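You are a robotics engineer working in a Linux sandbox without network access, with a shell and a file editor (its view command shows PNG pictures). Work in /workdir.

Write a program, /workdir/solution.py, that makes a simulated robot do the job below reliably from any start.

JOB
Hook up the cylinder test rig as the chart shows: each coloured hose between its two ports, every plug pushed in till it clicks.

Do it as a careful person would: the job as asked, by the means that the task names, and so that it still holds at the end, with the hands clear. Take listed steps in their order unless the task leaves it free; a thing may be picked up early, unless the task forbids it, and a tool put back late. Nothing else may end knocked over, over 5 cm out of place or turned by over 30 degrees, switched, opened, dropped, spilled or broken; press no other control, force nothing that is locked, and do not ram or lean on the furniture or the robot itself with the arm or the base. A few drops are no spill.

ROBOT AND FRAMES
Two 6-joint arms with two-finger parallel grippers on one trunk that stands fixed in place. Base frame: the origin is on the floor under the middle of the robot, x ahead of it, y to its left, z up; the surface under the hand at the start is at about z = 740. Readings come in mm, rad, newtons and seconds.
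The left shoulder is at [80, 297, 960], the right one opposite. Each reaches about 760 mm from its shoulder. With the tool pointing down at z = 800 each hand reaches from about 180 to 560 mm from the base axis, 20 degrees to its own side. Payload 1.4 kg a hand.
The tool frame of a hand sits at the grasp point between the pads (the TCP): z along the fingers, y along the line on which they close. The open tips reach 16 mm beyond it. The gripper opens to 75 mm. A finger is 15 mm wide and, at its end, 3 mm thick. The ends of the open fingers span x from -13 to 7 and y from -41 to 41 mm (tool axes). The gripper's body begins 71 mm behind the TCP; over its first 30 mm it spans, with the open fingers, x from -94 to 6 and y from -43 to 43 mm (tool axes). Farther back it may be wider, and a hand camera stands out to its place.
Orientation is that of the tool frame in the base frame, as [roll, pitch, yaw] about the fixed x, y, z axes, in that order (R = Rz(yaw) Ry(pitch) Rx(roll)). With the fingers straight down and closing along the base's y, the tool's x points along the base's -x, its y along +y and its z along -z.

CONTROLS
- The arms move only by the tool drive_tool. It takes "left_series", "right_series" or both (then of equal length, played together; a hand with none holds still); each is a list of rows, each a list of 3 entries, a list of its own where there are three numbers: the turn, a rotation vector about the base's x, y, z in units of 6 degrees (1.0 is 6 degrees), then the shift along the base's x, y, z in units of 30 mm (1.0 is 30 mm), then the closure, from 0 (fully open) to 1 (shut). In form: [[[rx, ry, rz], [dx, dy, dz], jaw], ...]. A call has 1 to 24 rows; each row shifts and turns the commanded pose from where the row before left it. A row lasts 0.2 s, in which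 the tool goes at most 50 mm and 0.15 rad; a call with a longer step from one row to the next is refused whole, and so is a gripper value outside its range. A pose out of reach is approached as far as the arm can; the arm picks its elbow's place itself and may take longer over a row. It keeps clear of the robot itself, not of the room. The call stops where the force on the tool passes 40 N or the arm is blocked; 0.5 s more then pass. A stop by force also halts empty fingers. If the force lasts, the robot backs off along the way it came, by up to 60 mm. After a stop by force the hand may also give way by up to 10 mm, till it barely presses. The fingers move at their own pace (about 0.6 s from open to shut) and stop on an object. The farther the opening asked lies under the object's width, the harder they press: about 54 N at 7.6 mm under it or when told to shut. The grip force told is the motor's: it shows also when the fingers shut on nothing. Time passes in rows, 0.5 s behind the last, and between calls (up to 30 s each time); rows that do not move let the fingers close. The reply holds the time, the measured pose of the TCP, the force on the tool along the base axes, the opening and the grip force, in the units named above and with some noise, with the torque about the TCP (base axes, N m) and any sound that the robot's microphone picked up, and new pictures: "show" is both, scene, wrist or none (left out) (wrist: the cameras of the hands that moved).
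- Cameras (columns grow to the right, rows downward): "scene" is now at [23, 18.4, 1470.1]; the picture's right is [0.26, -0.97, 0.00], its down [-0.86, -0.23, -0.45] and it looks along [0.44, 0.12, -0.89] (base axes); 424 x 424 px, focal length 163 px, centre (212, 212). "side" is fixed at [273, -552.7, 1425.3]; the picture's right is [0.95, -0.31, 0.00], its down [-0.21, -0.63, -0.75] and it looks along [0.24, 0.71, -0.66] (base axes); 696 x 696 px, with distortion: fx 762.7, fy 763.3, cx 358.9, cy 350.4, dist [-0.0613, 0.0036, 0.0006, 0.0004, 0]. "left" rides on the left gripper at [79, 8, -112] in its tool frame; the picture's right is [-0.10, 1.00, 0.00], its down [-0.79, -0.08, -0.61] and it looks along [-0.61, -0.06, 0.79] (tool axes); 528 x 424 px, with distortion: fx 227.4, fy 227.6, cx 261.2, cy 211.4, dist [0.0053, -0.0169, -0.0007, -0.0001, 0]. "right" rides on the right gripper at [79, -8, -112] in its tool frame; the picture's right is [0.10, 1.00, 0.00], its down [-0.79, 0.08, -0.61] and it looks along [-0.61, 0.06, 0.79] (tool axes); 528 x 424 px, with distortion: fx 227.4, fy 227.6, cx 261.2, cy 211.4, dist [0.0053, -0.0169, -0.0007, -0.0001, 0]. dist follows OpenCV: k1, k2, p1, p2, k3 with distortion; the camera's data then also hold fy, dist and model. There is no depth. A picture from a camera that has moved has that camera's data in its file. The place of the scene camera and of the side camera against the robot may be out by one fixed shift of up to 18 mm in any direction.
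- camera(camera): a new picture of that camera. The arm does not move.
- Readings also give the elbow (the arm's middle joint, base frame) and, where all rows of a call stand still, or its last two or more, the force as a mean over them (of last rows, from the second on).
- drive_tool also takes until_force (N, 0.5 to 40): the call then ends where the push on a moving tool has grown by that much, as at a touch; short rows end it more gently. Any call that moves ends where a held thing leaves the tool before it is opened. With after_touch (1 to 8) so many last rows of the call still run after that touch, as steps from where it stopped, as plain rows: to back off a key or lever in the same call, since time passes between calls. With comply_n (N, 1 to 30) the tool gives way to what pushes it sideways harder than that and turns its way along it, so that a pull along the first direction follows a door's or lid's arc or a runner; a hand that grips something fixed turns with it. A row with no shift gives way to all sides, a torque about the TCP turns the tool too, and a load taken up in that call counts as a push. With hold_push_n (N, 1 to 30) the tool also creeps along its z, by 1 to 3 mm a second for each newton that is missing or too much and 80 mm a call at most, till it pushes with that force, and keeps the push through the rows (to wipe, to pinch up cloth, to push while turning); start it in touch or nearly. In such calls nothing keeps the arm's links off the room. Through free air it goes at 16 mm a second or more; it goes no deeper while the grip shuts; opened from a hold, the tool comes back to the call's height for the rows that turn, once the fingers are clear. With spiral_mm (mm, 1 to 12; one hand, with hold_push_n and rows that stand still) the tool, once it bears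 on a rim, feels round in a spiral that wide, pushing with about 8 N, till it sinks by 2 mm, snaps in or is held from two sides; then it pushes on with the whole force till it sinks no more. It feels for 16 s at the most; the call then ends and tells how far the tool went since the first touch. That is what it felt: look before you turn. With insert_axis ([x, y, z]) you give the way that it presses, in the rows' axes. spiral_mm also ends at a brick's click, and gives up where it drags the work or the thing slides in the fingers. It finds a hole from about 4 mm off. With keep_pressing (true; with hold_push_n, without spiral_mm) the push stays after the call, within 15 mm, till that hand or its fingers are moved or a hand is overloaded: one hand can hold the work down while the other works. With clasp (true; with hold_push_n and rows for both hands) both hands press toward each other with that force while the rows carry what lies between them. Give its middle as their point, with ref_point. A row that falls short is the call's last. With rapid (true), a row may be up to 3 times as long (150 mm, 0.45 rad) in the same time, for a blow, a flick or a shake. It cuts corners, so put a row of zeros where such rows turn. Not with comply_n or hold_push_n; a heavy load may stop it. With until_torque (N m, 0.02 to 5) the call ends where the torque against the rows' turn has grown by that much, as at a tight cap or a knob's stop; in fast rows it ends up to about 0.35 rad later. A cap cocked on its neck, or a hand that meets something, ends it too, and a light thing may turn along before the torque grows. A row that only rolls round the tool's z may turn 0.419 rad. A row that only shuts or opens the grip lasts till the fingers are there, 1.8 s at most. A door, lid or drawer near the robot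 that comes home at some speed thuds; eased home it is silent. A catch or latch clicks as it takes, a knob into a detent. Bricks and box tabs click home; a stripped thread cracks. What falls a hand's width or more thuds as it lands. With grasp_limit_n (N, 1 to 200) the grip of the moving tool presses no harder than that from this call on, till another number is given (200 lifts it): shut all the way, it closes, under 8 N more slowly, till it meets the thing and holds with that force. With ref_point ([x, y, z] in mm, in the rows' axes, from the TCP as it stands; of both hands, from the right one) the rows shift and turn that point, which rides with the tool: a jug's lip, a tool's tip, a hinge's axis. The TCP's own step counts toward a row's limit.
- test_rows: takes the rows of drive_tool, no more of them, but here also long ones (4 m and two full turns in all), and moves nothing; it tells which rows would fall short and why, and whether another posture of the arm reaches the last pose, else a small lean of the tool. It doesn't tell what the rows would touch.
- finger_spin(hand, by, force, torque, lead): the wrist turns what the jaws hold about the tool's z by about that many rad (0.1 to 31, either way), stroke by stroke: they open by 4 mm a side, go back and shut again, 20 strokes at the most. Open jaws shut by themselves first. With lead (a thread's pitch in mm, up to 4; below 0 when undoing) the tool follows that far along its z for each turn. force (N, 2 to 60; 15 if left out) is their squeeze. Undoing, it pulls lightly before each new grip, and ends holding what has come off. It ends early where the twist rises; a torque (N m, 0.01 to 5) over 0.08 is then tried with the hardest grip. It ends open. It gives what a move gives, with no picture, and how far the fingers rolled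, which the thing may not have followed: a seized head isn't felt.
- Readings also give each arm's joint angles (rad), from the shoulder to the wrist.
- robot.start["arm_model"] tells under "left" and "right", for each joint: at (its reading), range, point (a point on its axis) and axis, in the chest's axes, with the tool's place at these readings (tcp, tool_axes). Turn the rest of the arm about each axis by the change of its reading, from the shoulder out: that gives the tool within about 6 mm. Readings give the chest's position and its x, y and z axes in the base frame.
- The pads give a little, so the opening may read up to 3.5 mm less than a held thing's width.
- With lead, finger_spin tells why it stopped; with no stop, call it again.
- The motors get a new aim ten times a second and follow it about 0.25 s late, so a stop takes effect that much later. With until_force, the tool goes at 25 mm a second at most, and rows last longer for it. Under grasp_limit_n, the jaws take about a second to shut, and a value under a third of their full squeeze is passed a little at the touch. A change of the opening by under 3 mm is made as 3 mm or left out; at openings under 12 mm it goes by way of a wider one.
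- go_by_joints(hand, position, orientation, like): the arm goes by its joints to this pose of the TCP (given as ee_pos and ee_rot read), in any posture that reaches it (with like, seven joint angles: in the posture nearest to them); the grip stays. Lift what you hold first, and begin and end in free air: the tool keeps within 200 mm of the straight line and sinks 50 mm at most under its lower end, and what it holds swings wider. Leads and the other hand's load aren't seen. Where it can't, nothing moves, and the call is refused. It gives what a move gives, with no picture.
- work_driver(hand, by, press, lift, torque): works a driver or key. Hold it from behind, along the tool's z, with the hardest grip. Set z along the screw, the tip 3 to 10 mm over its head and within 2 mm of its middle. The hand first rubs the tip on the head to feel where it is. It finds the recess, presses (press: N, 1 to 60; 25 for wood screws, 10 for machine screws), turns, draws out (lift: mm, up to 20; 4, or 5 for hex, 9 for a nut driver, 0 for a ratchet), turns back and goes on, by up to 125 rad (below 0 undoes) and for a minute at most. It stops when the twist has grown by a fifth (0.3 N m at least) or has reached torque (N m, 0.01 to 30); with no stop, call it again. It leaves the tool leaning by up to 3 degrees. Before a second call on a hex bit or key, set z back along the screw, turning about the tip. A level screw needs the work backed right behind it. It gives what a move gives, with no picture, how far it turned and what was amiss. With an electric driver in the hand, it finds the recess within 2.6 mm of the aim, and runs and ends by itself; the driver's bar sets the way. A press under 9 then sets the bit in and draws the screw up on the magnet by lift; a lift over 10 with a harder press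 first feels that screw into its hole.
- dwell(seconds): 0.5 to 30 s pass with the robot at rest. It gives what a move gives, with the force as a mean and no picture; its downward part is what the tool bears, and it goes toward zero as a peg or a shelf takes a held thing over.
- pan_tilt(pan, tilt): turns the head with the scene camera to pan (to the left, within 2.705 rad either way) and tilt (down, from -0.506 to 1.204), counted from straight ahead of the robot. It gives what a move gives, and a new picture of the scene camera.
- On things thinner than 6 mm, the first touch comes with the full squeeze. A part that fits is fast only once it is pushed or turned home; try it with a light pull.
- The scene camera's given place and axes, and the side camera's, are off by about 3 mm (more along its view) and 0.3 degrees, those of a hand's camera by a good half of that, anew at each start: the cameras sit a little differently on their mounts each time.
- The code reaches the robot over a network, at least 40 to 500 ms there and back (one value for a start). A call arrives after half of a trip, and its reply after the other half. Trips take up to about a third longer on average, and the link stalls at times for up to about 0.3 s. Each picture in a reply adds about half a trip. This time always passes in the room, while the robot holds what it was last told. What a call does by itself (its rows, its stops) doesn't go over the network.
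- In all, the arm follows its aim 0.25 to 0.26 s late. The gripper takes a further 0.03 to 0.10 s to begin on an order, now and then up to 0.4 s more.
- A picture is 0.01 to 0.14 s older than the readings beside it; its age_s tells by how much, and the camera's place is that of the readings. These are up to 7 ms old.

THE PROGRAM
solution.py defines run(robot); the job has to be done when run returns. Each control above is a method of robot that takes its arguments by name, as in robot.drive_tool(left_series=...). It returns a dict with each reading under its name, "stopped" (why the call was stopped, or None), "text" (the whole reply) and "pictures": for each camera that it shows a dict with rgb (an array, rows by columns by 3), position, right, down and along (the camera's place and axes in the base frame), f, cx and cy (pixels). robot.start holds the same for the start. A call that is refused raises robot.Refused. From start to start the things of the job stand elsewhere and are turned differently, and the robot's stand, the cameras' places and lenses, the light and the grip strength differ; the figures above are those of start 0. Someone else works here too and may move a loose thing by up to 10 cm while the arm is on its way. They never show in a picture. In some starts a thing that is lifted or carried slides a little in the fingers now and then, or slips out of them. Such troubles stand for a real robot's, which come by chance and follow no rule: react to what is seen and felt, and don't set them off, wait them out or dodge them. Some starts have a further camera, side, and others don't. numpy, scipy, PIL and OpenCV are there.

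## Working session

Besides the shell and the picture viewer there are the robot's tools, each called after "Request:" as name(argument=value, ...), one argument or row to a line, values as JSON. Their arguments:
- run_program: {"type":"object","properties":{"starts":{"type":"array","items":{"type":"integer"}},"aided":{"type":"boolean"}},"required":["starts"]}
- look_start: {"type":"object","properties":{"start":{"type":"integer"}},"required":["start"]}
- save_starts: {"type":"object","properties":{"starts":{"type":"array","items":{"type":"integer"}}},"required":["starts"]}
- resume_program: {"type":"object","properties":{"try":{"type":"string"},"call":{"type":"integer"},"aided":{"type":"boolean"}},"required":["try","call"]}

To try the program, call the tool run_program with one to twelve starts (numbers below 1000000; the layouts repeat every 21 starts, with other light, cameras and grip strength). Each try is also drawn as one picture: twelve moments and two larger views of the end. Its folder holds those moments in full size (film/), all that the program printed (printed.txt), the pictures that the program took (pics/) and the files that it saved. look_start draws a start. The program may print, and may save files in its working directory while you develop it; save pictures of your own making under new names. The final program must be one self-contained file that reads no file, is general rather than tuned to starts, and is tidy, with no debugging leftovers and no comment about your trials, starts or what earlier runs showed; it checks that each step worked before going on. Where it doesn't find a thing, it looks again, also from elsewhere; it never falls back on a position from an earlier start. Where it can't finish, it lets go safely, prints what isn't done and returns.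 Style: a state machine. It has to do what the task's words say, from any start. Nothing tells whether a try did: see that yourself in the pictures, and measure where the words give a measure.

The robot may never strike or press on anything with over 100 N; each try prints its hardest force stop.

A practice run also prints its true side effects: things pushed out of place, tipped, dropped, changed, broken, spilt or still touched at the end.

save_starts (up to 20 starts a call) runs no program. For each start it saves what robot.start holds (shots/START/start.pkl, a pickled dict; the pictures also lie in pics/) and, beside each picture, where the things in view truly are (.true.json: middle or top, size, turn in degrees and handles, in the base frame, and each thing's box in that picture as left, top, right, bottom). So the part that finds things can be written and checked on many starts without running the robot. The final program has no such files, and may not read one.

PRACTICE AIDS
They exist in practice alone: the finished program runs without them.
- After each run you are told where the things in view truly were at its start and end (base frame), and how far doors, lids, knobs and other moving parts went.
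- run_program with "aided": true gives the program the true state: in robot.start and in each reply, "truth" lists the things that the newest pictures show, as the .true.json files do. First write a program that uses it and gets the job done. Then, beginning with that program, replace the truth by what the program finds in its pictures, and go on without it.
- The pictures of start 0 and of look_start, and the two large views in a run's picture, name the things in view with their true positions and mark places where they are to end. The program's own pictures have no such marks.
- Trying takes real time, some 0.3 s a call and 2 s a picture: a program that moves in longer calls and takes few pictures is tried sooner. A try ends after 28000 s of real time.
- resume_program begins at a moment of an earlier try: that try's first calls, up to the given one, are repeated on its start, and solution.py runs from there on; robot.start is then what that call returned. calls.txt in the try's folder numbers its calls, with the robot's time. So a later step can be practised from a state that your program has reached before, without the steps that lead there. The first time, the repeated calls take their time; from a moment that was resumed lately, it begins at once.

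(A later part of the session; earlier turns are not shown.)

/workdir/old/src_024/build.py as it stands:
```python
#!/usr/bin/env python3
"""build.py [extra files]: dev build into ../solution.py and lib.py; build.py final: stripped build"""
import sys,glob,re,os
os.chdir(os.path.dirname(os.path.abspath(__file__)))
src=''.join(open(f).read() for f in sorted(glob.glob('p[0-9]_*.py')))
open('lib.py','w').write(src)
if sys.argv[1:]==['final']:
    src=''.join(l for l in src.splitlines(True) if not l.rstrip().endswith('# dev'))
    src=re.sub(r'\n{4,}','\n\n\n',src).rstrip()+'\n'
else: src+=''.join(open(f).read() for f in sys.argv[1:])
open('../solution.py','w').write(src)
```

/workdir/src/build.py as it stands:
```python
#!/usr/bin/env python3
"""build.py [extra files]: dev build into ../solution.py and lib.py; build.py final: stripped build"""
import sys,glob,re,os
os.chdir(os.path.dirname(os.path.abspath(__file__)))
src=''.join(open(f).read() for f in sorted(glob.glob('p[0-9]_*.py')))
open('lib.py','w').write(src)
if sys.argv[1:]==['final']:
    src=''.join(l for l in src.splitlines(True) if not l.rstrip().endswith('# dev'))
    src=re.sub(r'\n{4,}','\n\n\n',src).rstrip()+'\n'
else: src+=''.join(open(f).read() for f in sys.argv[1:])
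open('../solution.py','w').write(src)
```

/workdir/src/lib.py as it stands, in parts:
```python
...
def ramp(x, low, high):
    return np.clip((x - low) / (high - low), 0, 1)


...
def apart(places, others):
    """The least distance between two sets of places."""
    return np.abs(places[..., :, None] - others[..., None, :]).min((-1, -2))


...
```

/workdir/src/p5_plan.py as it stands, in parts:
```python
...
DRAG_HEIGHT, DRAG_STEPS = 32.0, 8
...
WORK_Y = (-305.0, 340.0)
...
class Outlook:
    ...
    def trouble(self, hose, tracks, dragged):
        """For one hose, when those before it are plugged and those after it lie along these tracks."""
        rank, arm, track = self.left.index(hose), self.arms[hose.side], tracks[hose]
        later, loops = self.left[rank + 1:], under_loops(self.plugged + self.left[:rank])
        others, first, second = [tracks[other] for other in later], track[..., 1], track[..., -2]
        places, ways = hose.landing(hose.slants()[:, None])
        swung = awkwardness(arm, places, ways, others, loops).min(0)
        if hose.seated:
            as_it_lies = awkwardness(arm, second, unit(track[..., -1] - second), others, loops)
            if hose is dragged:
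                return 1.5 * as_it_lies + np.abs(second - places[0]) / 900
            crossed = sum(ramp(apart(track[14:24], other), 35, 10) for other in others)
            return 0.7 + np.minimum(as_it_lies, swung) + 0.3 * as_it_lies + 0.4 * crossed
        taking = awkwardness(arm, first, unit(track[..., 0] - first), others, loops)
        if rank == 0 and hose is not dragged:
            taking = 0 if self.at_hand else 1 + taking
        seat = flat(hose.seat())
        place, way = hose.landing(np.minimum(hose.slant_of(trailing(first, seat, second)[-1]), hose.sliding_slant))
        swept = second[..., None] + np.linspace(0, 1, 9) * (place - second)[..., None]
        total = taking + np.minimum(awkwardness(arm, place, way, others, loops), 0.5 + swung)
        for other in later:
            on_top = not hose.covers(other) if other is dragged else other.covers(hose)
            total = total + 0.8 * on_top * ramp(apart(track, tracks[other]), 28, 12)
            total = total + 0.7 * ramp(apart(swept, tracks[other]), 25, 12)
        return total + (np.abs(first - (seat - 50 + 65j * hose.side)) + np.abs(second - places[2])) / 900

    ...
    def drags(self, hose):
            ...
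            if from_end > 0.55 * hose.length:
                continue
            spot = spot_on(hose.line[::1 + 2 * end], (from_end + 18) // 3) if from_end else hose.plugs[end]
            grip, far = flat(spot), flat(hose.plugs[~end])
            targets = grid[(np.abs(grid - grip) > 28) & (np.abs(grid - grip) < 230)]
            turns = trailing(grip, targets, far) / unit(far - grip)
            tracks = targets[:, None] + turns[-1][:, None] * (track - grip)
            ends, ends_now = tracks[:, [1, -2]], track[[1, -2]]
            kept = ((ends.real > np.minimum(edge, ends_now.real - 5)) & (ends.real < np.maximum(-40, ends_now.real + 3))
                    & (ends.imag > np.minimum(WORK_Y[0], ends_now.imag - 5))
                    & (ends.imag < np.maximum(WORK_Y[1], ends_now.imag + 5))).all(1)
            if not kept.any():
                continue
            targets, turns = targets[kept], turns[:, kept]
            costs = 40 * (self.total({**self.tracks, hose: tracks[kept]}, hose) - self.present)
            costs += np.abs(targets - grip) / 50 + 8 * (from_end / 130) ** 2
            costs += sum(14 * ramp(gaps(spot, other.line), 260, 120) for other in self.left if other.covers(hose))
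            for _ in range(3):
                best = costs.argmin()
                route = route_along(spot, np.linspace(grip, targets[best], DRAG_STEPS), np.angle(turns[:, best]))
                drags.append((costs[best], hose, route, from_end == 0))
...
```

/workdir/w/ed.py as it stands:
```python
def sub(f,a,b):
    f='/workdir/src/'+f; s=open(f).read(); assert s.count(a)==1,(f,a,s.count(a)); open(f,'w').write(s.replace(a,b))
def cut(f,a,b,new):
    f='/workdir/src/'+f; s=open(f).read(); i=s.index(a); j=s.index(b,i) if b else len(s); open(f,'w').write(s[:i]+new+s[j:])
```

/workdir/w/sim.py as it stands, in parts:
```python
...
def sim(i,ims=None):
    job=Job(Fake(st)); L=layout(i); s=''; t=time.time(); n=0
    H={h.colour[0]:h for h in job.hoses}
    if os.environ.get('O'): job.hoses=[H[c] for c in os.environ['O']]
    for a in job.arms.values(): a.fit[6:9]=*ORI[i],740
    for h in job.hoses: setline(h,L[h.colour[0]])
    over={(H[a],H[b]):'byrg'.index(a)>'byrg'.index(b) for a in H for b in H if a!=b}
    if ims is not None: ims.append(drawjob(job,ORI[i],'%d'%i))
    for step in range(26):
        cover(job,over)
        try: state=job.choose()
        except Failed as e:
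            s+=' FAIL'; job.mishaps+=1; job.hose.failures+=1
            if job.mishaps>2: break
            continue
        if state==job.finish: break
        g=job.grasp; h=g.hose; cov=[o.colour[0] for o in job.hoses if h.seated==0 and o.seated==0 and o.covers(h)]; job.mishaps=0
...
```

```bash
cd /workdir/w; tail -5 sim0.txt; sed -i 's/range(26)/range(int(os.environ.get("M",26)))/' sim.py; M=17 V=1 OMP_NUM_THREADS=1 python3 sim.py 8 | tail -32
```

```text
13 (490, 46) 5  g1/0 b1/0 r2/0 G1 G2 y2/0 Y1r-7 Y2 B1 bS/99 B2 R1 R2 22s
14 (490, 96) 2  r1/52 G1:15 G2 Y1 Y2 B1r21:18 bS/129 B2 R1 R2r-7 17s
15 (540, -104) 3  y2/52 G1 G2 Y1:15 Y2 b2/0 r1/0_b B1 B2 R1 R2 16s
16 (540, -54) 3  g1/0 G1 G2 y2/97 Y1 Y2 b2/0_r B1 B2 R1 R2 17s
17 (540, 96) 4  g1/0 b2/0 G1 G2 y2/73 Y1 Y2 B1 bS/99 B2 R1 R2 22s
   plan move yellow [-185.1   63.2 -136.5] [array([-169.2,   43.6, -120. ])] cost -26
CHOOSE yellow 1 slant 44 dist 285
   plan plug yellow [-227.1  -69.9 -111.8] [] cost 6
CHOOSE blue 0 slant 78 dist 526
   outlook False ['b 6.2', 'r 1.4']
   plan move blue [-117.2  214.8  -76. ] [array([-181. ,  235. ,  -67.6])] cost -89
CHOOSE blue 0 slant 71 dist 562
   outlook False ['b 4.8', 'r 1.4']
   plan move blue [-160.3  184.6  -67.6] [array([-163. ,  215. ,  -69.2])] cost -12
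CHOOSE blue 0 slant 72 dist 592
   outlook False ['b 5.7', 'r 1.4']
   plan move red [-164.7  325.9  100.1] [array([-127. ,  335. ,   93.1])] cost -22
CHOOSE blue 0 slant 72 dist 592
   outlook False ['b 4.8', 'r 1.3']
   plan move blue [-182.2  265.6  -69.2] [array([-181. ,  235. ,  -67.6])] cost -30
CHOOSE blue 0 slant 71 dist 563
   outlook False ['b 4.7', 'r 1.3']
   plan move blue [-160.4  185.   -67.6] [array([-163. ,  215. ,  -69.2])] cost -9
CHOOSE blue 0 slant 72 dist 592
   outlook False ['b 4.8', 'r 1.3']
   plan move blue [-182.2  265.6  -69.2] [array([-181. ,  235. ,  -67.6])] cost -20
CHOOSE blue 0 slant 71 dist 563
   outlook False ['b 4.7', 'r 1.3']
   plan move blue [-160.4  185.   -67.6] [array([-163. ,  215. ,  -69.2])] cost 1
CHOOSE blue 0 slant 72 dist 592
   outlook False ['b 4.8', 'r 1.3']
   plan move blue [-182.2  265.6  -69.2] [array([-181. ,  235. ,  -67.6])] cost -10
CHOOSE blue 0 slant 71 dist 563
   outlook False ['b 4.7', 'r 1.3']
   plan move blue [-160.4  185.   -67.6] [array([-163. ,  215. ,  -69.1])] cost 11
8 (440, 46) 13  g2/154r-20 r2/97_gr-7 G1 gS/126 G2r7 Y1r-21:10 yS/126 Y2r-7 b2/73 b2/127 r1/0_b b2/73 b2/127 b2/73 b2/127 b2/73 b2/127:11 71s
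13
```

View /workdir/w/v.png

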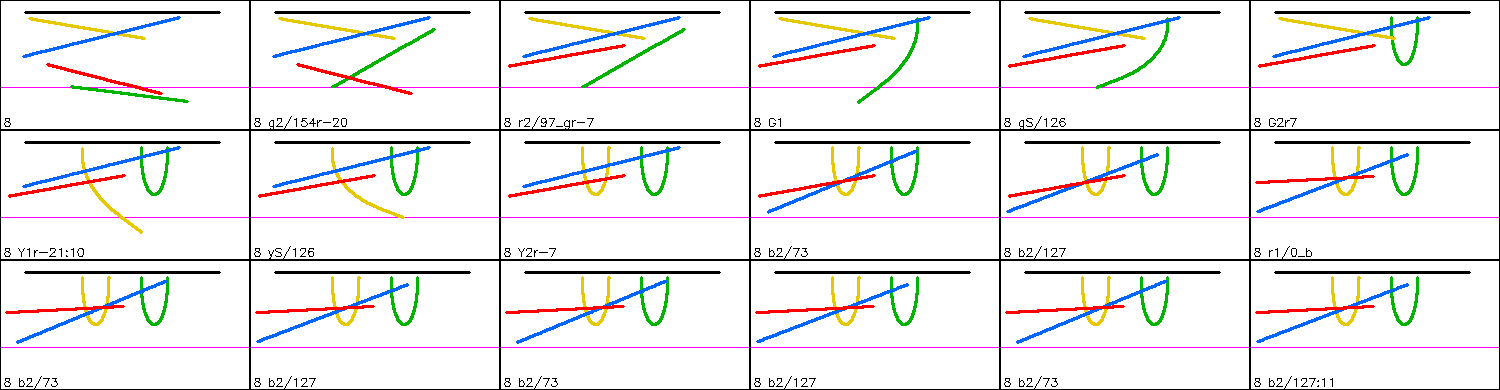

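```bash
cd /workdir/w; python3 - <<'E'
from ed import *
sub('p5_plan.py','''            taking = 0 if self.at_hand else 1 + taking
''','''            taking = 0 if self.at_hand else 1 + taking
        if rank > 0:    # a plug is hard to get out once a loop lies over it
            taking = taking + 2.5 * ramp(apart(first[..., None], loops), 50, 25)
''')
sub('p5_plan.py','''            kept = ((ends.real > np.minimum(edge, ends_now.real - 5)) & (ends.real < np.maximum(-40, ends_now.real + 3))
                    & (ends.imag > np.minimum(WORK_Y[0], ends_now.imag - 5))
                    & (ends.imag < np.maximum(WORK_Y[1], ends_now.imag + 5))).all(1)
''','''            kept = ((ends.real > np.minimum(edge, ends_now.real - 5)) & (ends.real < np.maximum(-40, ends_now.real + 3))
                    & (ends.imag > np.minimum(WORK_Y[0], ends_now.imag - 5))
                    & (ends.imag < np.maximum(WORK_Y[1], ends_now.imag + 5))).all(1)
            kept &= apart(np.linspace(grip, targets, DRAG_STEPS)[1:].T, loops) > 28
''')
E
pkill -f sim.py; ../src/build.py; (OMP_NUM_THREADS=1 timeout 570 python3 sim.py 8 19 20 4 0 1 2 3 5 6 7 > sim0.txt 2>&1 &) ; OMP_NUM_THREADS=1 timeout 560 python3 sim.py 9 10 11 12 13 14 15 16 17 18 > sim1.txt 2>&1; sleep 45; cat sim0.txt sim1.txt
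```

```text
8 (440, 46) 9  g2/154r-20 r2/97_gr-7 G1 gS/126 G2r7 Y1r-21:10 yS/126 Y2r-7 b2/73 b1/97r7 b1/52 B1 bS/99 B2 R1 rS/192 R2r-7:14 28s
19 (490, -54) 4  r1/0 G1 G2 y1/127r7 y2/52 Y1 Y2 B1r21:31 bS/99 B2 R1 R2 22s
20 (440, -54) 8  g2/97 r1/52r-7 G1 gS/192 G2r7 y1/154 Y1 yS/72r-20 Y2r-7 b2/0 B1 bS/129 B2 R1 rS/126 R2r-7:14 27s
4 (440, 46) 6  r2/97r-7 b1/52 G1:15 gS/126 G2r7 b2/52 Y1r-21:33 yS/72r-20 Y2r-7 B1 B2r-7:10 R1 rS/192 R2r-7:14 23s
0 (490, 96) 3  g1/52 y1/0 G1 G2 Y1 Y2 b2/157_r B1 B2 R1 R2r-7 15s
1 (540, 46) 5  g2/0 r1/73 y2/97 b1/0 G1 G2 Y1 Y2 B1 bS/129 B2 R1 R2 25s
2 (540, -4) 3  G1 G2 r2/127 Y1r-7:14 Y2 b1/73r-7 b2/157 B1 B2 R1 R2 13s
3 (490, -104) 5  G1 G2 y1/73 y2/52r-7 y2/51 Y1 Y2 B1r-7:12 bS/129 B2 r1/52 R1 R2 18s
5 (540, -54) 5  g2/52 y2/97r-7 G1 G2 y1/0 Y1 Y2 b2/0_r r1/0 B1 B2 R1 R2 22s
6 (490, -4) 3  g1/52 b1/52_y G1 G2 Y1 Y2 B1:18 bS/99 B2 R1 R2 15s
7 (490, -4) 4  g1/0 G1 G2 y2/52 Y1r-14 Y2 B1r-7:11 bS/99 B2 r1/0r20 R1 R2 16s
55
9 (540, -4) 2  r2/52 G1r-7:18 G2 Y1 Y2 B1r14:15 bS/129 B2 R1 R2 13s
10 (540, -104) 3  b2/73 y2/0 G1:15 G2 Y1r-7:11 Y2 b2/0 B1 B2 R1 R2 17s
11 (490, -4) 5  g1/0 b1/97_y r1/73 G1 G2 Y1 Y2 B1r7 bS/129 B2 r1/52 R1 R2 20s
12 (490, -4) 4  b1/0 r2/97_g y2/0 G1 G2 Y1 Y2 B1 bS/99 B2r-7 R1 R2 19s
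13 (490, 46) 5  g1/0 b1/0 r2/0 G1 G2 y2/0 Y1r-7 Y2 B1 bS/99 B2 R1 R2 22s
14 (490, 96) 2  r1/52 G1:15 G2 Y1 Y2 B1r21:18 bS/129 B2 R1 R2r-7 16s
15 (540, -104) 3  y2/52 G1 G2 Y1:15 Y2 b2/0 r1/0_b B1 B2 R1 R2 14s
16 (540, -54) 5  g1/0 b1/0_r G1 G2 y2/97 Y1 Y2 r2/0 b2/0 B1 B2 R1 R2 19s
17 (540, 96) 4  g1/0 b2/0 G1 G2 y2/73 Y1 Y2 B1 bS/99 B2 R1 R2 21s
18 (540, 96) 5  g1/0 r1/127 b1/52 G1 G2 y1/0r20 Y1 Y2 b2/157r-14 B1 B2 R1 R2 29s
38
```

```bash
cd /workdir; rm -rf old/src_025; cp -r src old/src_025
```

```text
(no output)
```

Request:
run_program(
  starts=[46,50,62,67,71,61,53,60],
)

```text
start 46: the program ran to its end; ended at 910 s after 534 calls; force stops 0; side effects: none; picture: runs/025_start46/film.png
truly, at the start (base frame, mm): red air hose middle [234.0, 77.0, 744.0]; red hose plug middle [270.0, 229.0, 747.0], turned -13.0 degrees; red hose plug middle [199.0, -75.0, 747.0], turned -12.0 degrees; yellow air hose middle [415.0, 101.0, 744.0]; yellow hose plug middle [417.0, 256.0, 747.0], turned -1.0 degrees; yellow hose plug middle [413.0, -56.0, 747.0], turned 179.0 degrees; green air hose middle [266.0, -59.0, 744.0]; green hose plug middle [256.0, 97.0, 747.0], turned -179.0 degrees; green hose plug middle [276.0, -214.0, 747.0], turned 4.0 degrees; blue air hose middle [347.0, 66.0, 744.0]; blue hose plug middle [377.0, 285.0, 747.0], turned -8.0 degrees; blue hose plug middle [318.0, -153.0, 747.0], turned -8.0 degrees; teal mailer right inner wall middle [283.0, 456.0, 741.0], turned to 0.0 degrees (shut 90.0, open 0.0); teal mailer right wall top middle [283.0, 485.0, 741.0], turned to 0.0 degrees (shut 90.0, open 0.0); steel tyre middle [353.0, -320.0, 752.0], turned -90.0 degrees; teal mailer right outer wall middle [283.0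, 515.0, 741.0], turned to -0.0 degrees (shut 90.0, open 0.0)
truly, at the end (base frame, mm): red air hose middle [335.0, 266.0, 778.0]; red hose plug middle [418.0, 311.0, 782.0], turned 88.0 degrees; red hose plug middle [419.0, 230.0, 782.0], turned 96.0 degrees; yellow air hose middle [337.0, 140.0, 773.0]; yellow hose plug middle [418.0, 175.0, 782.0], turned -92.0 degrees; yellow hose plug middle [419.0, 95.0, 782.0], turned -87.0 degrees; green air hose middle [334.0, -36.0, 774.0]; green hose plug middle [419.0, -1.0, 782.0], turned 91.0 degrees; green hose plug middle [419.0, -81.0, 782.0], turned 85.0 degrees; blue air hose middle [316.0, -63.0, 763.0]; blue hose plug middle [419.0, 47.0, 782.0], turned 98.0 degrees; blue hose plug middle [419.0, -181.0, 782.0], turned -83.0 degrees; teal mailer right outer wall middle [283.0, 515.0, 741.0], turned to -0.0 degrees (shut 90.0, open 0.0); teal mailer right wall top middle [283.0, 485.0, 741.0], turned to 0.0 degrees (shut 90.0, open 0.0); teal mailer right inner wall middle [283.0, 456.0, 741.0], turned to 0.0 degrees (shut 90.0, open 0.0); teal mailer right back ear middle [365.0, 521.0, 741.0], turned to 0.0 degrees (shut 90.0, open 0.0)
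truly, parts that move: teal mailer right inner wall turns from 90 (shut) to 0 (open) degrees: 0 at the start, 0 to 0 on the way, 0 at the end; teal mailer right wall top turns from 90 (shut) to 0 (open) degrees: 0 at the start, 0 to 0 on the way, 0 at the end; teal mailer right outer wall turns from 90 (shut) to 0 (open) degrees: -0 at the start, -0 to -0 on the way, -0 at the end; teal mailer right back ear turns from 90 (shut) to 0 (open) degrees: 0 at the start, 0 to 0 on the way, 0 at the end; teal mailer right front ear turns from 90 (shut) to 0 (open) degrees: -0 at the start, -0 to -0 on the way, -0 at the end

start 50: the program ran to its end; ended at 1093 s after 594 calls; force stops 0; side effects: none; picture: runs/025_start50/film.png
truly, at the start (base frame, mm): red air hose middle [232.0, 107.0, 744.0]; red hose plug middle [271.0, 258.0, 747.0], turned -15.0 degrees; red hose plug middle [194.0, -44.0, 747.0], turned -19.0 degrees; yellow air hose middle [389.0, 159.0, 746.0]; yellow hose plug middle [411.0, 314.0, 747.0], turned 172.0 degrees; yellow hose plug middle [358.0, 7.0, 748.0], turned 3.0 degrees; green air hose middle [188.0, 32.0, 744.0]; green hose plug middle [208.0, 187.0, 747.0], turned -8.0 degrees; green hose plug middle [168.0, -122.0, 747.0], turned -9.0 degrees; blue air hose middle [358.0, 117.0, 744.0]; blue hose plug middle [305.0, 332.0, 747.0], turned 13.0 degrees; blue hose plug middle [412.0, -97.0, 747.0], turned -163.0 degrees; steel tyre middle [353.0, -320.0, 752.0], turned -90.0 degrees; teal mailer right inner wall middle [283.0, 456.0, 741.0], turned to 0.0 degrees (shut 90.0, open 0.0); teal mailer right wall top middle [283.0, 485.0, 741.0], turned to 0.0 degrees (shut 90.0, open 0.0); flanged inner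 race middle [298.0, -400.0, 758.0], turned -90.0 degrees
truly, at the end (base frame, mm): red air hose middle [336.0, 277.0, 774.0]; red hose plug middle [418.0, 310.0, 782.0], turned -91.0 degrees; red hose plug middle [419.0, 230.0, 782.0], turned 88.0 degrees; yellow air hose middle [335.0, 141.0, 776.0]; yellow hose plug middle [418.0, 175.0, 782.0], turned -84.0 degrees; yellow hose plug middle [419.0, 95.0, 782.0], turned 89.0 degrees; green air hose middle [334.0, -40.0, 777.0]; green hose plug middle [419.0, -1.0, 782.0], turned 90.0 degrees; green hose plug middle [419.0, -81.0, 782.0], turned 91.0 degrees; blue air hose middle [316.0, -61.0, 763.0]; blue hose plug middle [419.0, 47.0, 782.0], turned 124.0 degrees; blue hose plug middle [419.0, -181.0, 782.0], turned 83.0 degrees; teal mailer right outer wall middle [283.0, 515.0, 741.0], turned to -0.0 degrees (shut 90.0, open 0.0); teal mailer right wall top middle [283.0, 485.0, 741.0], turned to 0.0 degrees (shut 90.0, open 0.0); teal mailer right back ear middle [365.0, 520.0, 741.0], turned to 0.0 degrees (shut 90.0, open 0.0); teal mailer right inner wall middle [283.0, 456.0, 741.0], turned to 0.0 degrees (shut 90.0, open 0.0)
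truly, parts that move: teal mailer right inner wall turns from 90 (shut) to 0 (open) degrees: 0 at the start, 0 to 0 on the way, 0 at the end; teal mailer right wall top turns from 90 (shut) to 0 (open) degrees: 0 at the start, 0 to 0 on the way, 0 at the end; teal mailer right outer wall turns from 90 (shut) to 0 (open) degrees: -0 at the start, -0 to -0 on the way, -0 at the end; teal mailer right back ear turns from 90 (shut) to 0 (open) degrees: 0 at the start, 0 to 0 on the way, 0 at the end; teal mailer right lid wing turns from 90 (shut) to 0 (open) degrees: 0 at the start, 0 to 0 on the way, 0 at the end

start 62: the program ran to its end; ended at 1565 s after 802 calls; force stops 0; side effects: none; picture: runs/025_start62/film.png
truly, at the start (base frame, mm): red air hose middle [239.0, 44.0, 744.0]; red hose plug middle [203.0, 196.0, 747.0], turned 15.0 degrees; red hose plug middle [265.0, -109.0, 747.0], turned -171.0 degrees; yellow air hose middle [391.0, -49.0, 744.0]; yellow hose plug middle [383.0, 106.0, 747.0], turned 3.0 degrees; yellow hose plug middle [399.0, -205.0, 747.0], turned -178.0 degrees; green air hose middle [237.0, -28.0, 746.0]; green hose plug middle [230.0, 128.0, 748.0], turned 21.0 degrees; green hose plug middle [251.0, -183.0, 748.0], turned -173.0 degrees; blue air hose middle [296.0, -59.0, 744.0]; blue hose plug middle [344.0, 157.0, 747.0], turned -15.0 degrees; blue hose plug middle [248.0, -275.0, 747.0], turned -14.0 degrees; steel tyre middle [353.0, -420.0, 752.0], turned -90.0 degrees; teal mailer right inner wall middle [283.0, 356.0, 741.0], turned to 0.0 degrees (shut 90.0, open 0.0); teal mailer right wall top middle [283.0, 385.0, 741.0], turned to 0.0 degrees (shut 90.0, open 0.0); flanged inner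 race middle [298.0, -500.0, 758.0], turned -90.0 degrees
truly, at the end (base frame, mm): red air hose middle [334.0, 167.0, 778.0]; red hose plug middle [418.0, 210.0, 782.0], turned 90.0 degrees; red hose plug middle [419.0, 130.0, 781.0], turned 91.0 degrees; yellow air hose middle [335.0, 29.0, 779.0]; yellow hose plug middle [419.0, 75.0, 782.0], turned 81.0 degrees; yellow hose plug middle [419.0, -5.0, 782.0], turned -101.0 degrees; green air hose middle [335.0, -136.0, 773.0]; green hose plug middle [419.0, -101.0, 782.0], turned 92.0 degrees; green hose plug middle [419.0, -181.0, 782.0], turned -88.0 degrees; blue air hose middle [316.0, -162.0, 765.0]; blue hose plug middle [419.0, -53.0, 782.0], turned 85.0 degrees; blue hose plug middle [419.0, -281.0, 782.0], turned -84.0 degrees; teal mailer middle [283.0, 535.0, 741.0], turned -90.0 degrees; flanged inner race middle [298.0, -500.0, 758.0], turned -90.0 degrees; teal mailer back wall middle [366.0, 535.0, 741.0], turned to -0.0 degrees (shut 90.0, open 0.0); teal mailer front wall middle [200.0, 535.0, 741.0], turned to 0.0 degrees (shut 90.0, open 0.0)
truly, parts that move: teal mailer right inner wall turns from 90 (shut) to 0 (open) degrees: 0 at the start, 0 to 0 on the way, 0 at the end; teal mailer right wall top turns from 90 (shut) to 0 (open) degrees: 0 at the start, 0 to 0 on the way, 0 at the end; teal mailer back wall turns from 90 (shut) to 0 (open) degrees: -0 at the start, -0 to -0 on the way, -0 at the end; teal mailer right outer wall turns from 90 (shut) to 0 (open) degrees: -0 at the start, -0 to -0 on the way, -0 at the end; teal mailer front wall turns from 90 (shut) to 0 (open) degrees: 0 at the start, 0 to 0 on the way, 0 at the end; teal mailer right front ear turns from 90 (shut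) to 0 (open) degrees: -0 at the start, -0 to -0 on the way, -0 at the end; teal mailer right back ear turns from 90 (shut) to 0 (open) degrees: 0 at the start, 0 to 0 on the way, 0 at the end

start 67: the program ran to its end; ended at 1461 s after 668 calls; force stops 0; side effects: none; picture: runs/025_start67/film.png
truly, at the start (base frame, mm): red air hose middle [234.0, 77.0, 744.0]; red hose plug middle [270.0, 229.0, 747.0], turned -13.0 degrees; red hose plug middle [199.0, -75.0, 747.0], turned -12.0 degrees; yellow air hose middle [415.0, 100.0, 744.0]; yellow hose plug middle [417.0, 256.0, 747.0], turned -1.0 degrees; yellow hose plug middle [413.0, -56.0, 747.0], turned 178.0 degrees; green air hose middle [266.0, -59.0, 744.0]; green hose plug middle [256.0, 97.0, 747.0], turned -179.0 degrees; green hose plug middle [275.0, -214.0, 747.0], turned 4.0 degrees; blue air hose middle [347.0, 65.0, 744.0]; blue hose plug middle [377.0, 284.0, 747.0], turned -8.0 degrees; blue hose plug middle [317.0, -154.0, 747.0], turned -8.0 degrees; steel tyre middle [353.0, -320.0, 752.0], turned -90.0 degrees; teal mailer right inner wall middle [283.0, 456.0, 741.0], turned to 0.0 degrees (shut 90.0, open 0.0); teal mailer right wall top middle [283.0, 485.0, 741.0], turned to 0.0 degrees (shut 90.0, open 0.0); flanged inner race middle [298.0, -400.0, 758.0], turned -90.0 degrees
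truly, at the end (base frame, mm): red air hose middle [336.0, 266.0, 775.0]; red hose plug middle [418.0, 310.0, 782.0], turned 88.0 degrees; red hose plug middle [419.0, 230.0, 782.0], turned 92.0 degrees; yellow air hose middle [335.0, 135.0, 778.0]; yellow hose plug middle [419.0, 175.0, 782.0], turned -90.0 degrees; yellow hose plug middle [419.0, 95.0, 782.0], turned -90.0 degrees; green air hose middle [334.0, -36.0, 773.0]; green hose plug middle [419.0, -1.0, 782.0], turned 93.0 degrees; green hose plug middle [419.0, -81.0, 782.0], turned -86.0 degrees; blue air hose middle [316.0, -63.0, 763.0]; blue hose plug middle [419.0, 47.0, 782.0], turned 95.0 degrees; blue hose plug middle [419.0, -181.0, 782.0], turned 60.0 degrees; teal mailer right outer wall middle [283.0, 515.0, 741.0], turned to -0.0 degrees (shut 90.0, open 0.0); teal mailer right wall top middle [283.0, 485.0, 741.0], turned to 0.0 degrees (shut 90.0, open 0.0); teal mailer right inner wall middle [283.0, 456.0, 741.0], turned to 0.0 degrees (shut 90.0, open 0.0); teal mailer right back ear middle [365.0, 520.0, 741.0], turned to 0.0 degrees (shut 90.0, open 0.0)
truly, parts that move: teal mailer right inner wall turns from 90 (shut) to 0 (open) degrees: 0 at the start, 0 to 0 on the way, 0 at the end; teal mailer right wall top turns from 90 (shut) to 0 (open) degrees: 0 at the start, 0 to 0 on the way, 0 at the end; teal mailer right outer wall turns from 90 (shut) to 0 (open) degrees: -0 at the start, -0 to -0 on the way, -0 at the end; teal mailer right back ear turns from 90 (shut) to 0 (open) degrees: 0 at the start, 0 to 0 on the way, 0 at the end; teal mailer right front ear turns from 90 (shut) to 0 (open) degrees: -0 at the start, -0 to -0 on the way, -0 at the end; teal mailer right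 lid wing turns from 90 (shut) to 0 (open) degrees: 0 at the start, 0 to 0 on the way, 0 at the end

start 71: the program ran to its end; ended at 1107 s after 585 calls; force stops 0; side effects: none; picture: runs/025_start71/film.png
truly, at the start (base frame, mm): red air hose middle [232.0, 107.0, 744.0]; red hose plug middle [271.0, 258.0, 747.0], turned -15.0 degrees; red hose plug middle [194.0, -44.0, 747.0], turned -19.0 degrees; yellow air hose middle [389.0, 159.0, 746.0]; yellow hose plug middle [411.0, 314.0, 747.0], turned 172.0 degrees; yellow hose plug middle [358.0, 7.0, 748.0], turned 3.0 degrees; green air hose middle [188.0, 32.0, 744.0]; green hose plug middle [208.0, 187.0, 747.0], turned -8.0 degrees; green hose plug middle [168.0, -122.0, 747.0], turned -9.0 degrees; blue air hose middle [358.0, 117.0, 744.0]; blue hose plug middle [305.0, 332.0, 747.0], turned 13.0 degrees; blue hose plug middle [412.0, -97.0, 747.0], turned -163.0 degrees; teal mailer right inner wall middle [283.0, 456.0, 741.0], turned to 0.0 degrees (shut 90.0, open 0.0); teal mailer right wall top middle [283.0, 485.0, 741.0], turned to 0.0 degrees (shut 90.0, open 0.0); steel tyre middle [353.0, -320.0, 752.0], turned -90.0 degrees; teal mailer right outer wall middle [283.0, 515.0, 741.0], turned to -0.0 degrees (shut 90.0, open 0.0)
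truly, at the end (base frame, mm): red air hose middle [336.0, 276.0, 774.0]; red hose plug middle [418.0, 310.0, 782.0], turned 92.0 degrees; red hose plug middle [419.0, 230.0, 782.0], turned 90.0 degrees; yellow air hose middle [334.0, 129.0, 780.0]; yellow hose plug middle [419.0, 175.0, 782.0], turned 89.0 degrees; yellow hose plug middle [419.0, 95.0, 782.0], turned -94.0 degrees; green air hose middle [334.0, -36.0, 774.0]; green hose plug middle [419.0, -1.0, 782.0], turned 91.0 degrees; green hose plug middle [419.0, -81.0, 782.0], turned 74.0 degrees; blue air hose middle [316.0, -62.0, 763.0]; blue hose plug middle [419.0, 47.0, 781.0], turned -125.0 degrees; blue hose plug middle [419.0, -181.0, 782.0], turned -88.0 degrees; teal mailer right outer wall middle [283.0, 515.0, 741.0], turned to -0.0 degrees (shut 90.0, open 0.0); teal mailer right wall top middle [283.0, 485.0, 741.0], turned to 0.0 degrees (shut 90.0, open 0.0); teal mailer right back ear middle [365.0, 520.0, 741.0], turned to 0.0 degrees (shut 90.0, open 0.0); teal mailer right inner wall middle [283.0, 456.0, 741.0], turned to 0.0 degrees (shut 90.0, open 0.0)
truly, parts that move: teal mailer right inner wall turns from 90 (shut) to 0 (open) degrees: 0 at the start, 0 to 0 on the way, 0 at the end; teal mailer right wall top turns from 90 (shut) to 0 (open) degrees: 0 at the start, 0 to 0 on the way, 0 at the end; teal mailer right outer wall turns from 90 (shut) to 0 (open) degrees: -0 at the start, -0 to -0 on the way, -0 at the end; teal mailer right back ear turns from 90 (shut) to 0 (open) degrees: 0 at the start, 0 to 0 on the way, 0 at the end

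start 61: the program ran to its end; ended at 1202 s after 651 calls; force stops 0; side effects: none; picture: runs/025_start61/film.png
truly, at the start (base frame, mm): red air hose middle [339.0, -59.0, 744.0]; red hose plug middle [329.0, 97.0, 747.0], turned 4.0 degrees; red hose plug middle [351.0, -215.0, 747.0], turned 6.0 degrees; yellow air hose middle [453.0, -74.0, 747.0]; yellow hose plug middle [453.0, 82.0, 748.0], turned 4.0 degrees; yellow hose plug middle [455.0, -230.0, 748.0], turned 177.0 degrees; green air hose middle [308.0, -181.0, 744.0]; green hose plug middle [274.0, -28.0, 747.0], turned -170.0 degrees; green hose plug middle [341.0, -333.0, 747.0], turned 12.0 degrees; blue air hose middle [446.0, -15.0, 744.0]; blue hose plug middle [420.0, 204.0, 747.0], turned -7.0 degrees; blue hose plug middle [475.0, -233.0, 747.0], turned -4.0 degrees; steel tyre middle [403.0, -420.0, 752.0], turned -90.0 degrees; teal mailer right inner wall middle [333.0, 356.0, 741.0], turned to 0.0 degrees (shut 90.0, open 0.0); teal mailer right wall top middle [333.0, 385.0, 741.0], turned to 0.0 degrees (shut 90.0, open 0.0); teal mailer right front ear middle [251.0, 420.0, 741.0], turned to -0.0 degrees (shut 90.0, open 0.0)
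truly, at the end (base frame, mm): red air hose middle [385.0, 176.0, 774.0]; red hose plug middle [469.0, 210.0, 782.0], turned -107.0 degrees; red hose plug middle [469.0, 130.0, 782.0], turned 73.0 degrees; yellow air hose middle [385.0, 29.0, 779.0]; yellow hose plug middle [469.0, 75.0, 782.0], turned 83.0 degrees; yellow hose plug middle [469.0, -5.0, 782.0], turned -96.0 degrees; green air hose middle [385.0, -136.0, 772.0]; green hose plug middle [469.0, -101.0, 782.0], turned 97.0 degrees; green hose plug middle [469.0, -181.0, 782.0], turned -78.0 degrees; blue air hose middle [366.0, -161.0, 764.0]; blue hose plug middle [469.0, -53.0, 782.0], turned -91.0 degrees; blue hose plug middle [469.0, -281.0, 782.0], turned -89.0 degrees; flanged inner race middle [348.0, -500.0, 758.0], turned -90.0 degrees; teal mailer front wall middle [250.0, 535.0, 741.0], turned to 0.0 degrees (shut 90.0, open 0.0); teal mailer middle [333.0, 535.0, 741.0], turned -90.0 degrees; teal mailer right front ear middle [251.0, 420.0, 741.0], turned to -0.0 degrees (shut 90.0, open 0.0)
truly, parts that move: teal mailer right inner wall turns from 90 (shut) to 0 (open) degrees: 0 at the start, 0 to 0 on the way, 0 at the end; teal mailer right wall top turns from 90 (shut) to 0 (open) degrees: 0 at the start, 0 to 0 on the way, 0 at the end; teal mailer right front ear turns from 90 (shut) to 0 (open) degrees: -0 at the start, -0 to -0 on the way, -0 at the end; teal mailer front wall turns from 90 (shut) to 0 (open) degrees: 0 at the start, 0 to 0 on the way, 0 at the end; teal mailer right outer wall turns from 90 (shut) to 0 (open) degrees: -0 at the start, -0 to -0 on the way, -0 at the end; teal mailer right back ear turns from 90 (shut) to 0 (open) degrees: 0 at the start, 0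 to 0 on the way, 0 at the end

start 53: the program ran to its end; ended at 880 s after 493 calls; force stops 0; side effects: none; picture: runs/025_start53/film.png
truly, at the start (base frame, mm): red air hose middle [289.0, 59.0, 744.0]; red hose plug middle [224.0, 201.0, 747.0], turned -156.0 degrees; red hose plug middle [356.0, -82.0, 749.0], turned -14.0 degrees; yellow air hose middle [380.0, -29.0, 746.0]; yellow hose plug middle [423.0, 121.0, 748.0], turned 2.0 degrees; yellow hose plug middle [339.0, -180.0, 747.0], turned 164.0 degrees; green air hose middle [301.0, 41.0, 746.0]; green hose plug middle [351.0, 189.0, 748.0], turned -23.0 degrees; green hose plug middle [254.0, -108.0, 748.0], turned 161.0 degrees; blue air hose middle [400.0, 89.0, 744.0]; blue hose plug middle [340.0, 302.0, 747.0], turned 14.0 degrees; blue hose plug middle [460.0, -123.0, 747.0], turned -162.0 degrees; teal mailer right inner wall middle [333.0, 406.0, 741.0], turned to 0.0 degrees (shut 90.0, open 0.0); teal mailer right wall top middle [333.0, 435.0, 741.0], turned to 0.0 degrees (shut 90.0, open 0.0); steel tyre middle [403.0, -370.0, 752.0], turned -90.0 degrees; teal mailer right outer wall middle [333.0, 465.0, 741.0], turned to -0.0 degrees (shut 90.0, open 0.0)
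truly, at the end (base frame, mm): red air hose middle [385.0, 226.0, 774.0]; red hose plug middle [469.0, 260.0, 782.0], turned 99.0 degrees; red hose plug middle [468.0, 180.0, 782.0], turned 85.0 degrees; yellow air hose middle [385.0, 90.0, 775.0]; yellow hose plug middle [469.0, 125.0, 782.0], turned -90.0 degrees; yellow hose plug middle [469.0, 45.0, 782.0], turned -79.0 degrees; green air hose middle [385.0, -95.0, 781.0]; green hose plug middle [469.0, -51.0, 782.0], turned -84.0 degrees; green hose plug middle [469.0, -131.0, 782.0], turned -102.0 degrees; blue air hose middle [366.0, -112.0, 762.0]; blue hose plug middle [469.0, -3.0, 782.0], turned 158.0 degrees; blue hose plug middle [469.0, -231.0, 781.0], turned -83.0 degrees; teal mailer right outer wall middle [333.0, 465.0, 741.0], turned to -0.0 degrees (shut 90.0, open 0.0); teal mailer middle [333.0, 585.0, 741.0], turned -90.0 degrees; teal mailer right front ear middle [251.0, 470.0, 741.0], turned to -0.0 degrees (shut 90.0, open 0.0); teal mailer front wall middle [250.0, 585.0, 741.0], turned to 0.0 degrees (shut 90.0, open 0.0)
truly, parts that move: teal mailer right inner wall turns from 90 (shut) to 0 (open) degrees: 0 at the start, 0 to 0 on the way, 0 at the end; teal mailer right wall top turns from 90 (shut) to 0 (open) degrees: 0 at the start, 0 to 0 on the way, 0 at the end; teal mailer right outer wall turns from 90 (shut) to 0 (open) degrees: -0 at the start, -0 to -0 on the way, -0 at the end; teal mailer right front ear turns from 90 (shut) to 0 (open) degrees: -0 at the start, -0 to -0 on the way, -0 at the end; teal mailer front wall turns from 90 (shut) to 0 (open) degrees: 0 at the start, 0 to 0 on the way, 0 at the end; teal mailer right back ear turns from 90 (shut) to 0 (open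) degrees: 0 at the start, 0 to 0 on the way, 0 at the end

start 60: the program ran to its end; ended at 1174 s after 644 calls; force stops 1, the hardest at 47 N; side effects: none; picture: runs/025_start60/film.png
truly, at the start (base frame, mm): red air hose middle [321.0, 144.0, 744.0]; red hose plug middle [264.0, 289.0, 747.0], turned -159.0 degrees; red hose plug middle [381.0, 0.0, 747.0], turned 21.0 degrees; yellow air hose middle [489.0, 104.0, 744.0]; yellow hose plug middle [500.0, 260.0, 747.0], turned -5.0 degrees; yellow hose plug middle [477.0, -52.0, 747.0], turned 175.0 degrees; green air hose middle [317.0, 7.0, 745.0]; green hose plug middle [342.0, 161.0, 748.0], turned 115.0 degrees; green hose plug middle [294.0, -147.0, 747.0], turned -7.0 degrees; blue air hose middle [481.0, 222.0, 744.0]; blue hose plug middle [538.0, 436.0, 747.0], turned -15.0 degrees; blue hose plug middle [424.0, 8.0, 747.0], turned -15.0 degrees; flanged inner race middle [398.0, -350.0, 758.0], turned -90.0 degrees; steel tyre middle [453.0, -270.0, 752.0], turned -90.0 degrees; brass cage middle [498.0, -355.0, 749.0], turned -80.0 degrees; roller block middle [423.0, -600.0, 746.0], turned -90.0 degrees
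truly, at the end (base frame, mm): red air hose middle [435.0, 325.0, 774.0]; red hose plug middle [519.0, 360.0, 782.0], turned 107.0 degrees; red hose plug middle [519.0, 280.0, 782.0], turned 85.0 degrees; yellow air hose middle [434.0, 179.0, 780.0]; yellow hose plug middle [519.0, 225.0, 782.0], turned 83.0 degrees; yellow hose plug middle [519.0, 145.0, 782.0], turned -93.0 degrees; green air hose middle [435.0, 14.0, 774.0]; green hose plug middle [519.0, 49.0, 782.0], turned 93.0 degrees; green hose plug middle [519.0, -31.0, 782.0], turned -56.0 degrees; blue air hose middle [416.0, -11.0, 763.0]; blue hose plug middle [519.0, 97.0, 782.0], turned -134.0 degrees; blue hose plug middle [519.0, -131.0, 782.0], turned 87.0 degrees; teal mailer right front ear middle [301.0, 570.0, 741.0], turned to -0.0 degrees (shut 90.0, open 0.0); teal mailer right inner wall middle [383.0, 506.0, 741.0], turned to 0.0 degrees (shut 90.0, open 0.0); teal mailer right wall top middle [383.0, 535.0, 741.0], turned to 0.0 degrees (shut 90.0, open 0.0); teal mailer right outer wall middle [383.0, 565.0, 741.0], turned to -0.0 degrees (shut 90.0, open 0.0)
truly, parts that move: teal mailer right inner wall turns from 90 (shut) to 0 (open) degrees: 0 at the start, 0 to 0 on the way, 0 at the end; teal mailer right wall top turns from 90 (shut) to 0 (open) degrees: 0 at the start, 0 to 0 on the way, 0 at the end; teal mailer right front ear turns from 90 (shut) to 0 (open) degrees: -0 at the start, -0 to -0 on the way, -0 at the end; teal mailer right outer wall turns from 90 (shut) to 0 (open) degrees: -0 at the start, -0 to -0 on the way, -0 at the end; teal mailer right back ear turns from 90 (shut) to 0 (open) degrees: 0 at the start, 0 to 0 on the way, 0 at the end; teal mailer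 right lid wing turns from 90 (shut) to 0 (open) degrees: 0 at the start, 0 to 0 on the way, 0 at the end
```

```bash
cd /workdir; ls; ls runs | tail -12; wc -l src/*.py solution.py
```

```text
dev
old
pics
runs
shots
solution.py
src
start0
w
024_start30
024_start35
024_start40
024_start41
025_start46
025_start50
025_start53
025_start60
025_start61
025_start62
025_start67
025_start71
    11 src/build.py
     1 src/e1.py
    17 src/e2.py
    28 src/e3.py
  1599 src/lib.py
   214 src/p1_geometry.py
   222 src/p2_rig.py
   264 src/p3_hoses.py
   236 src/p4_arm.py
   254 src/p5_plan.py
   359 src/p6_job.py
    50 src/p7_dev.py
  1599 solution.py
  4854 total
```

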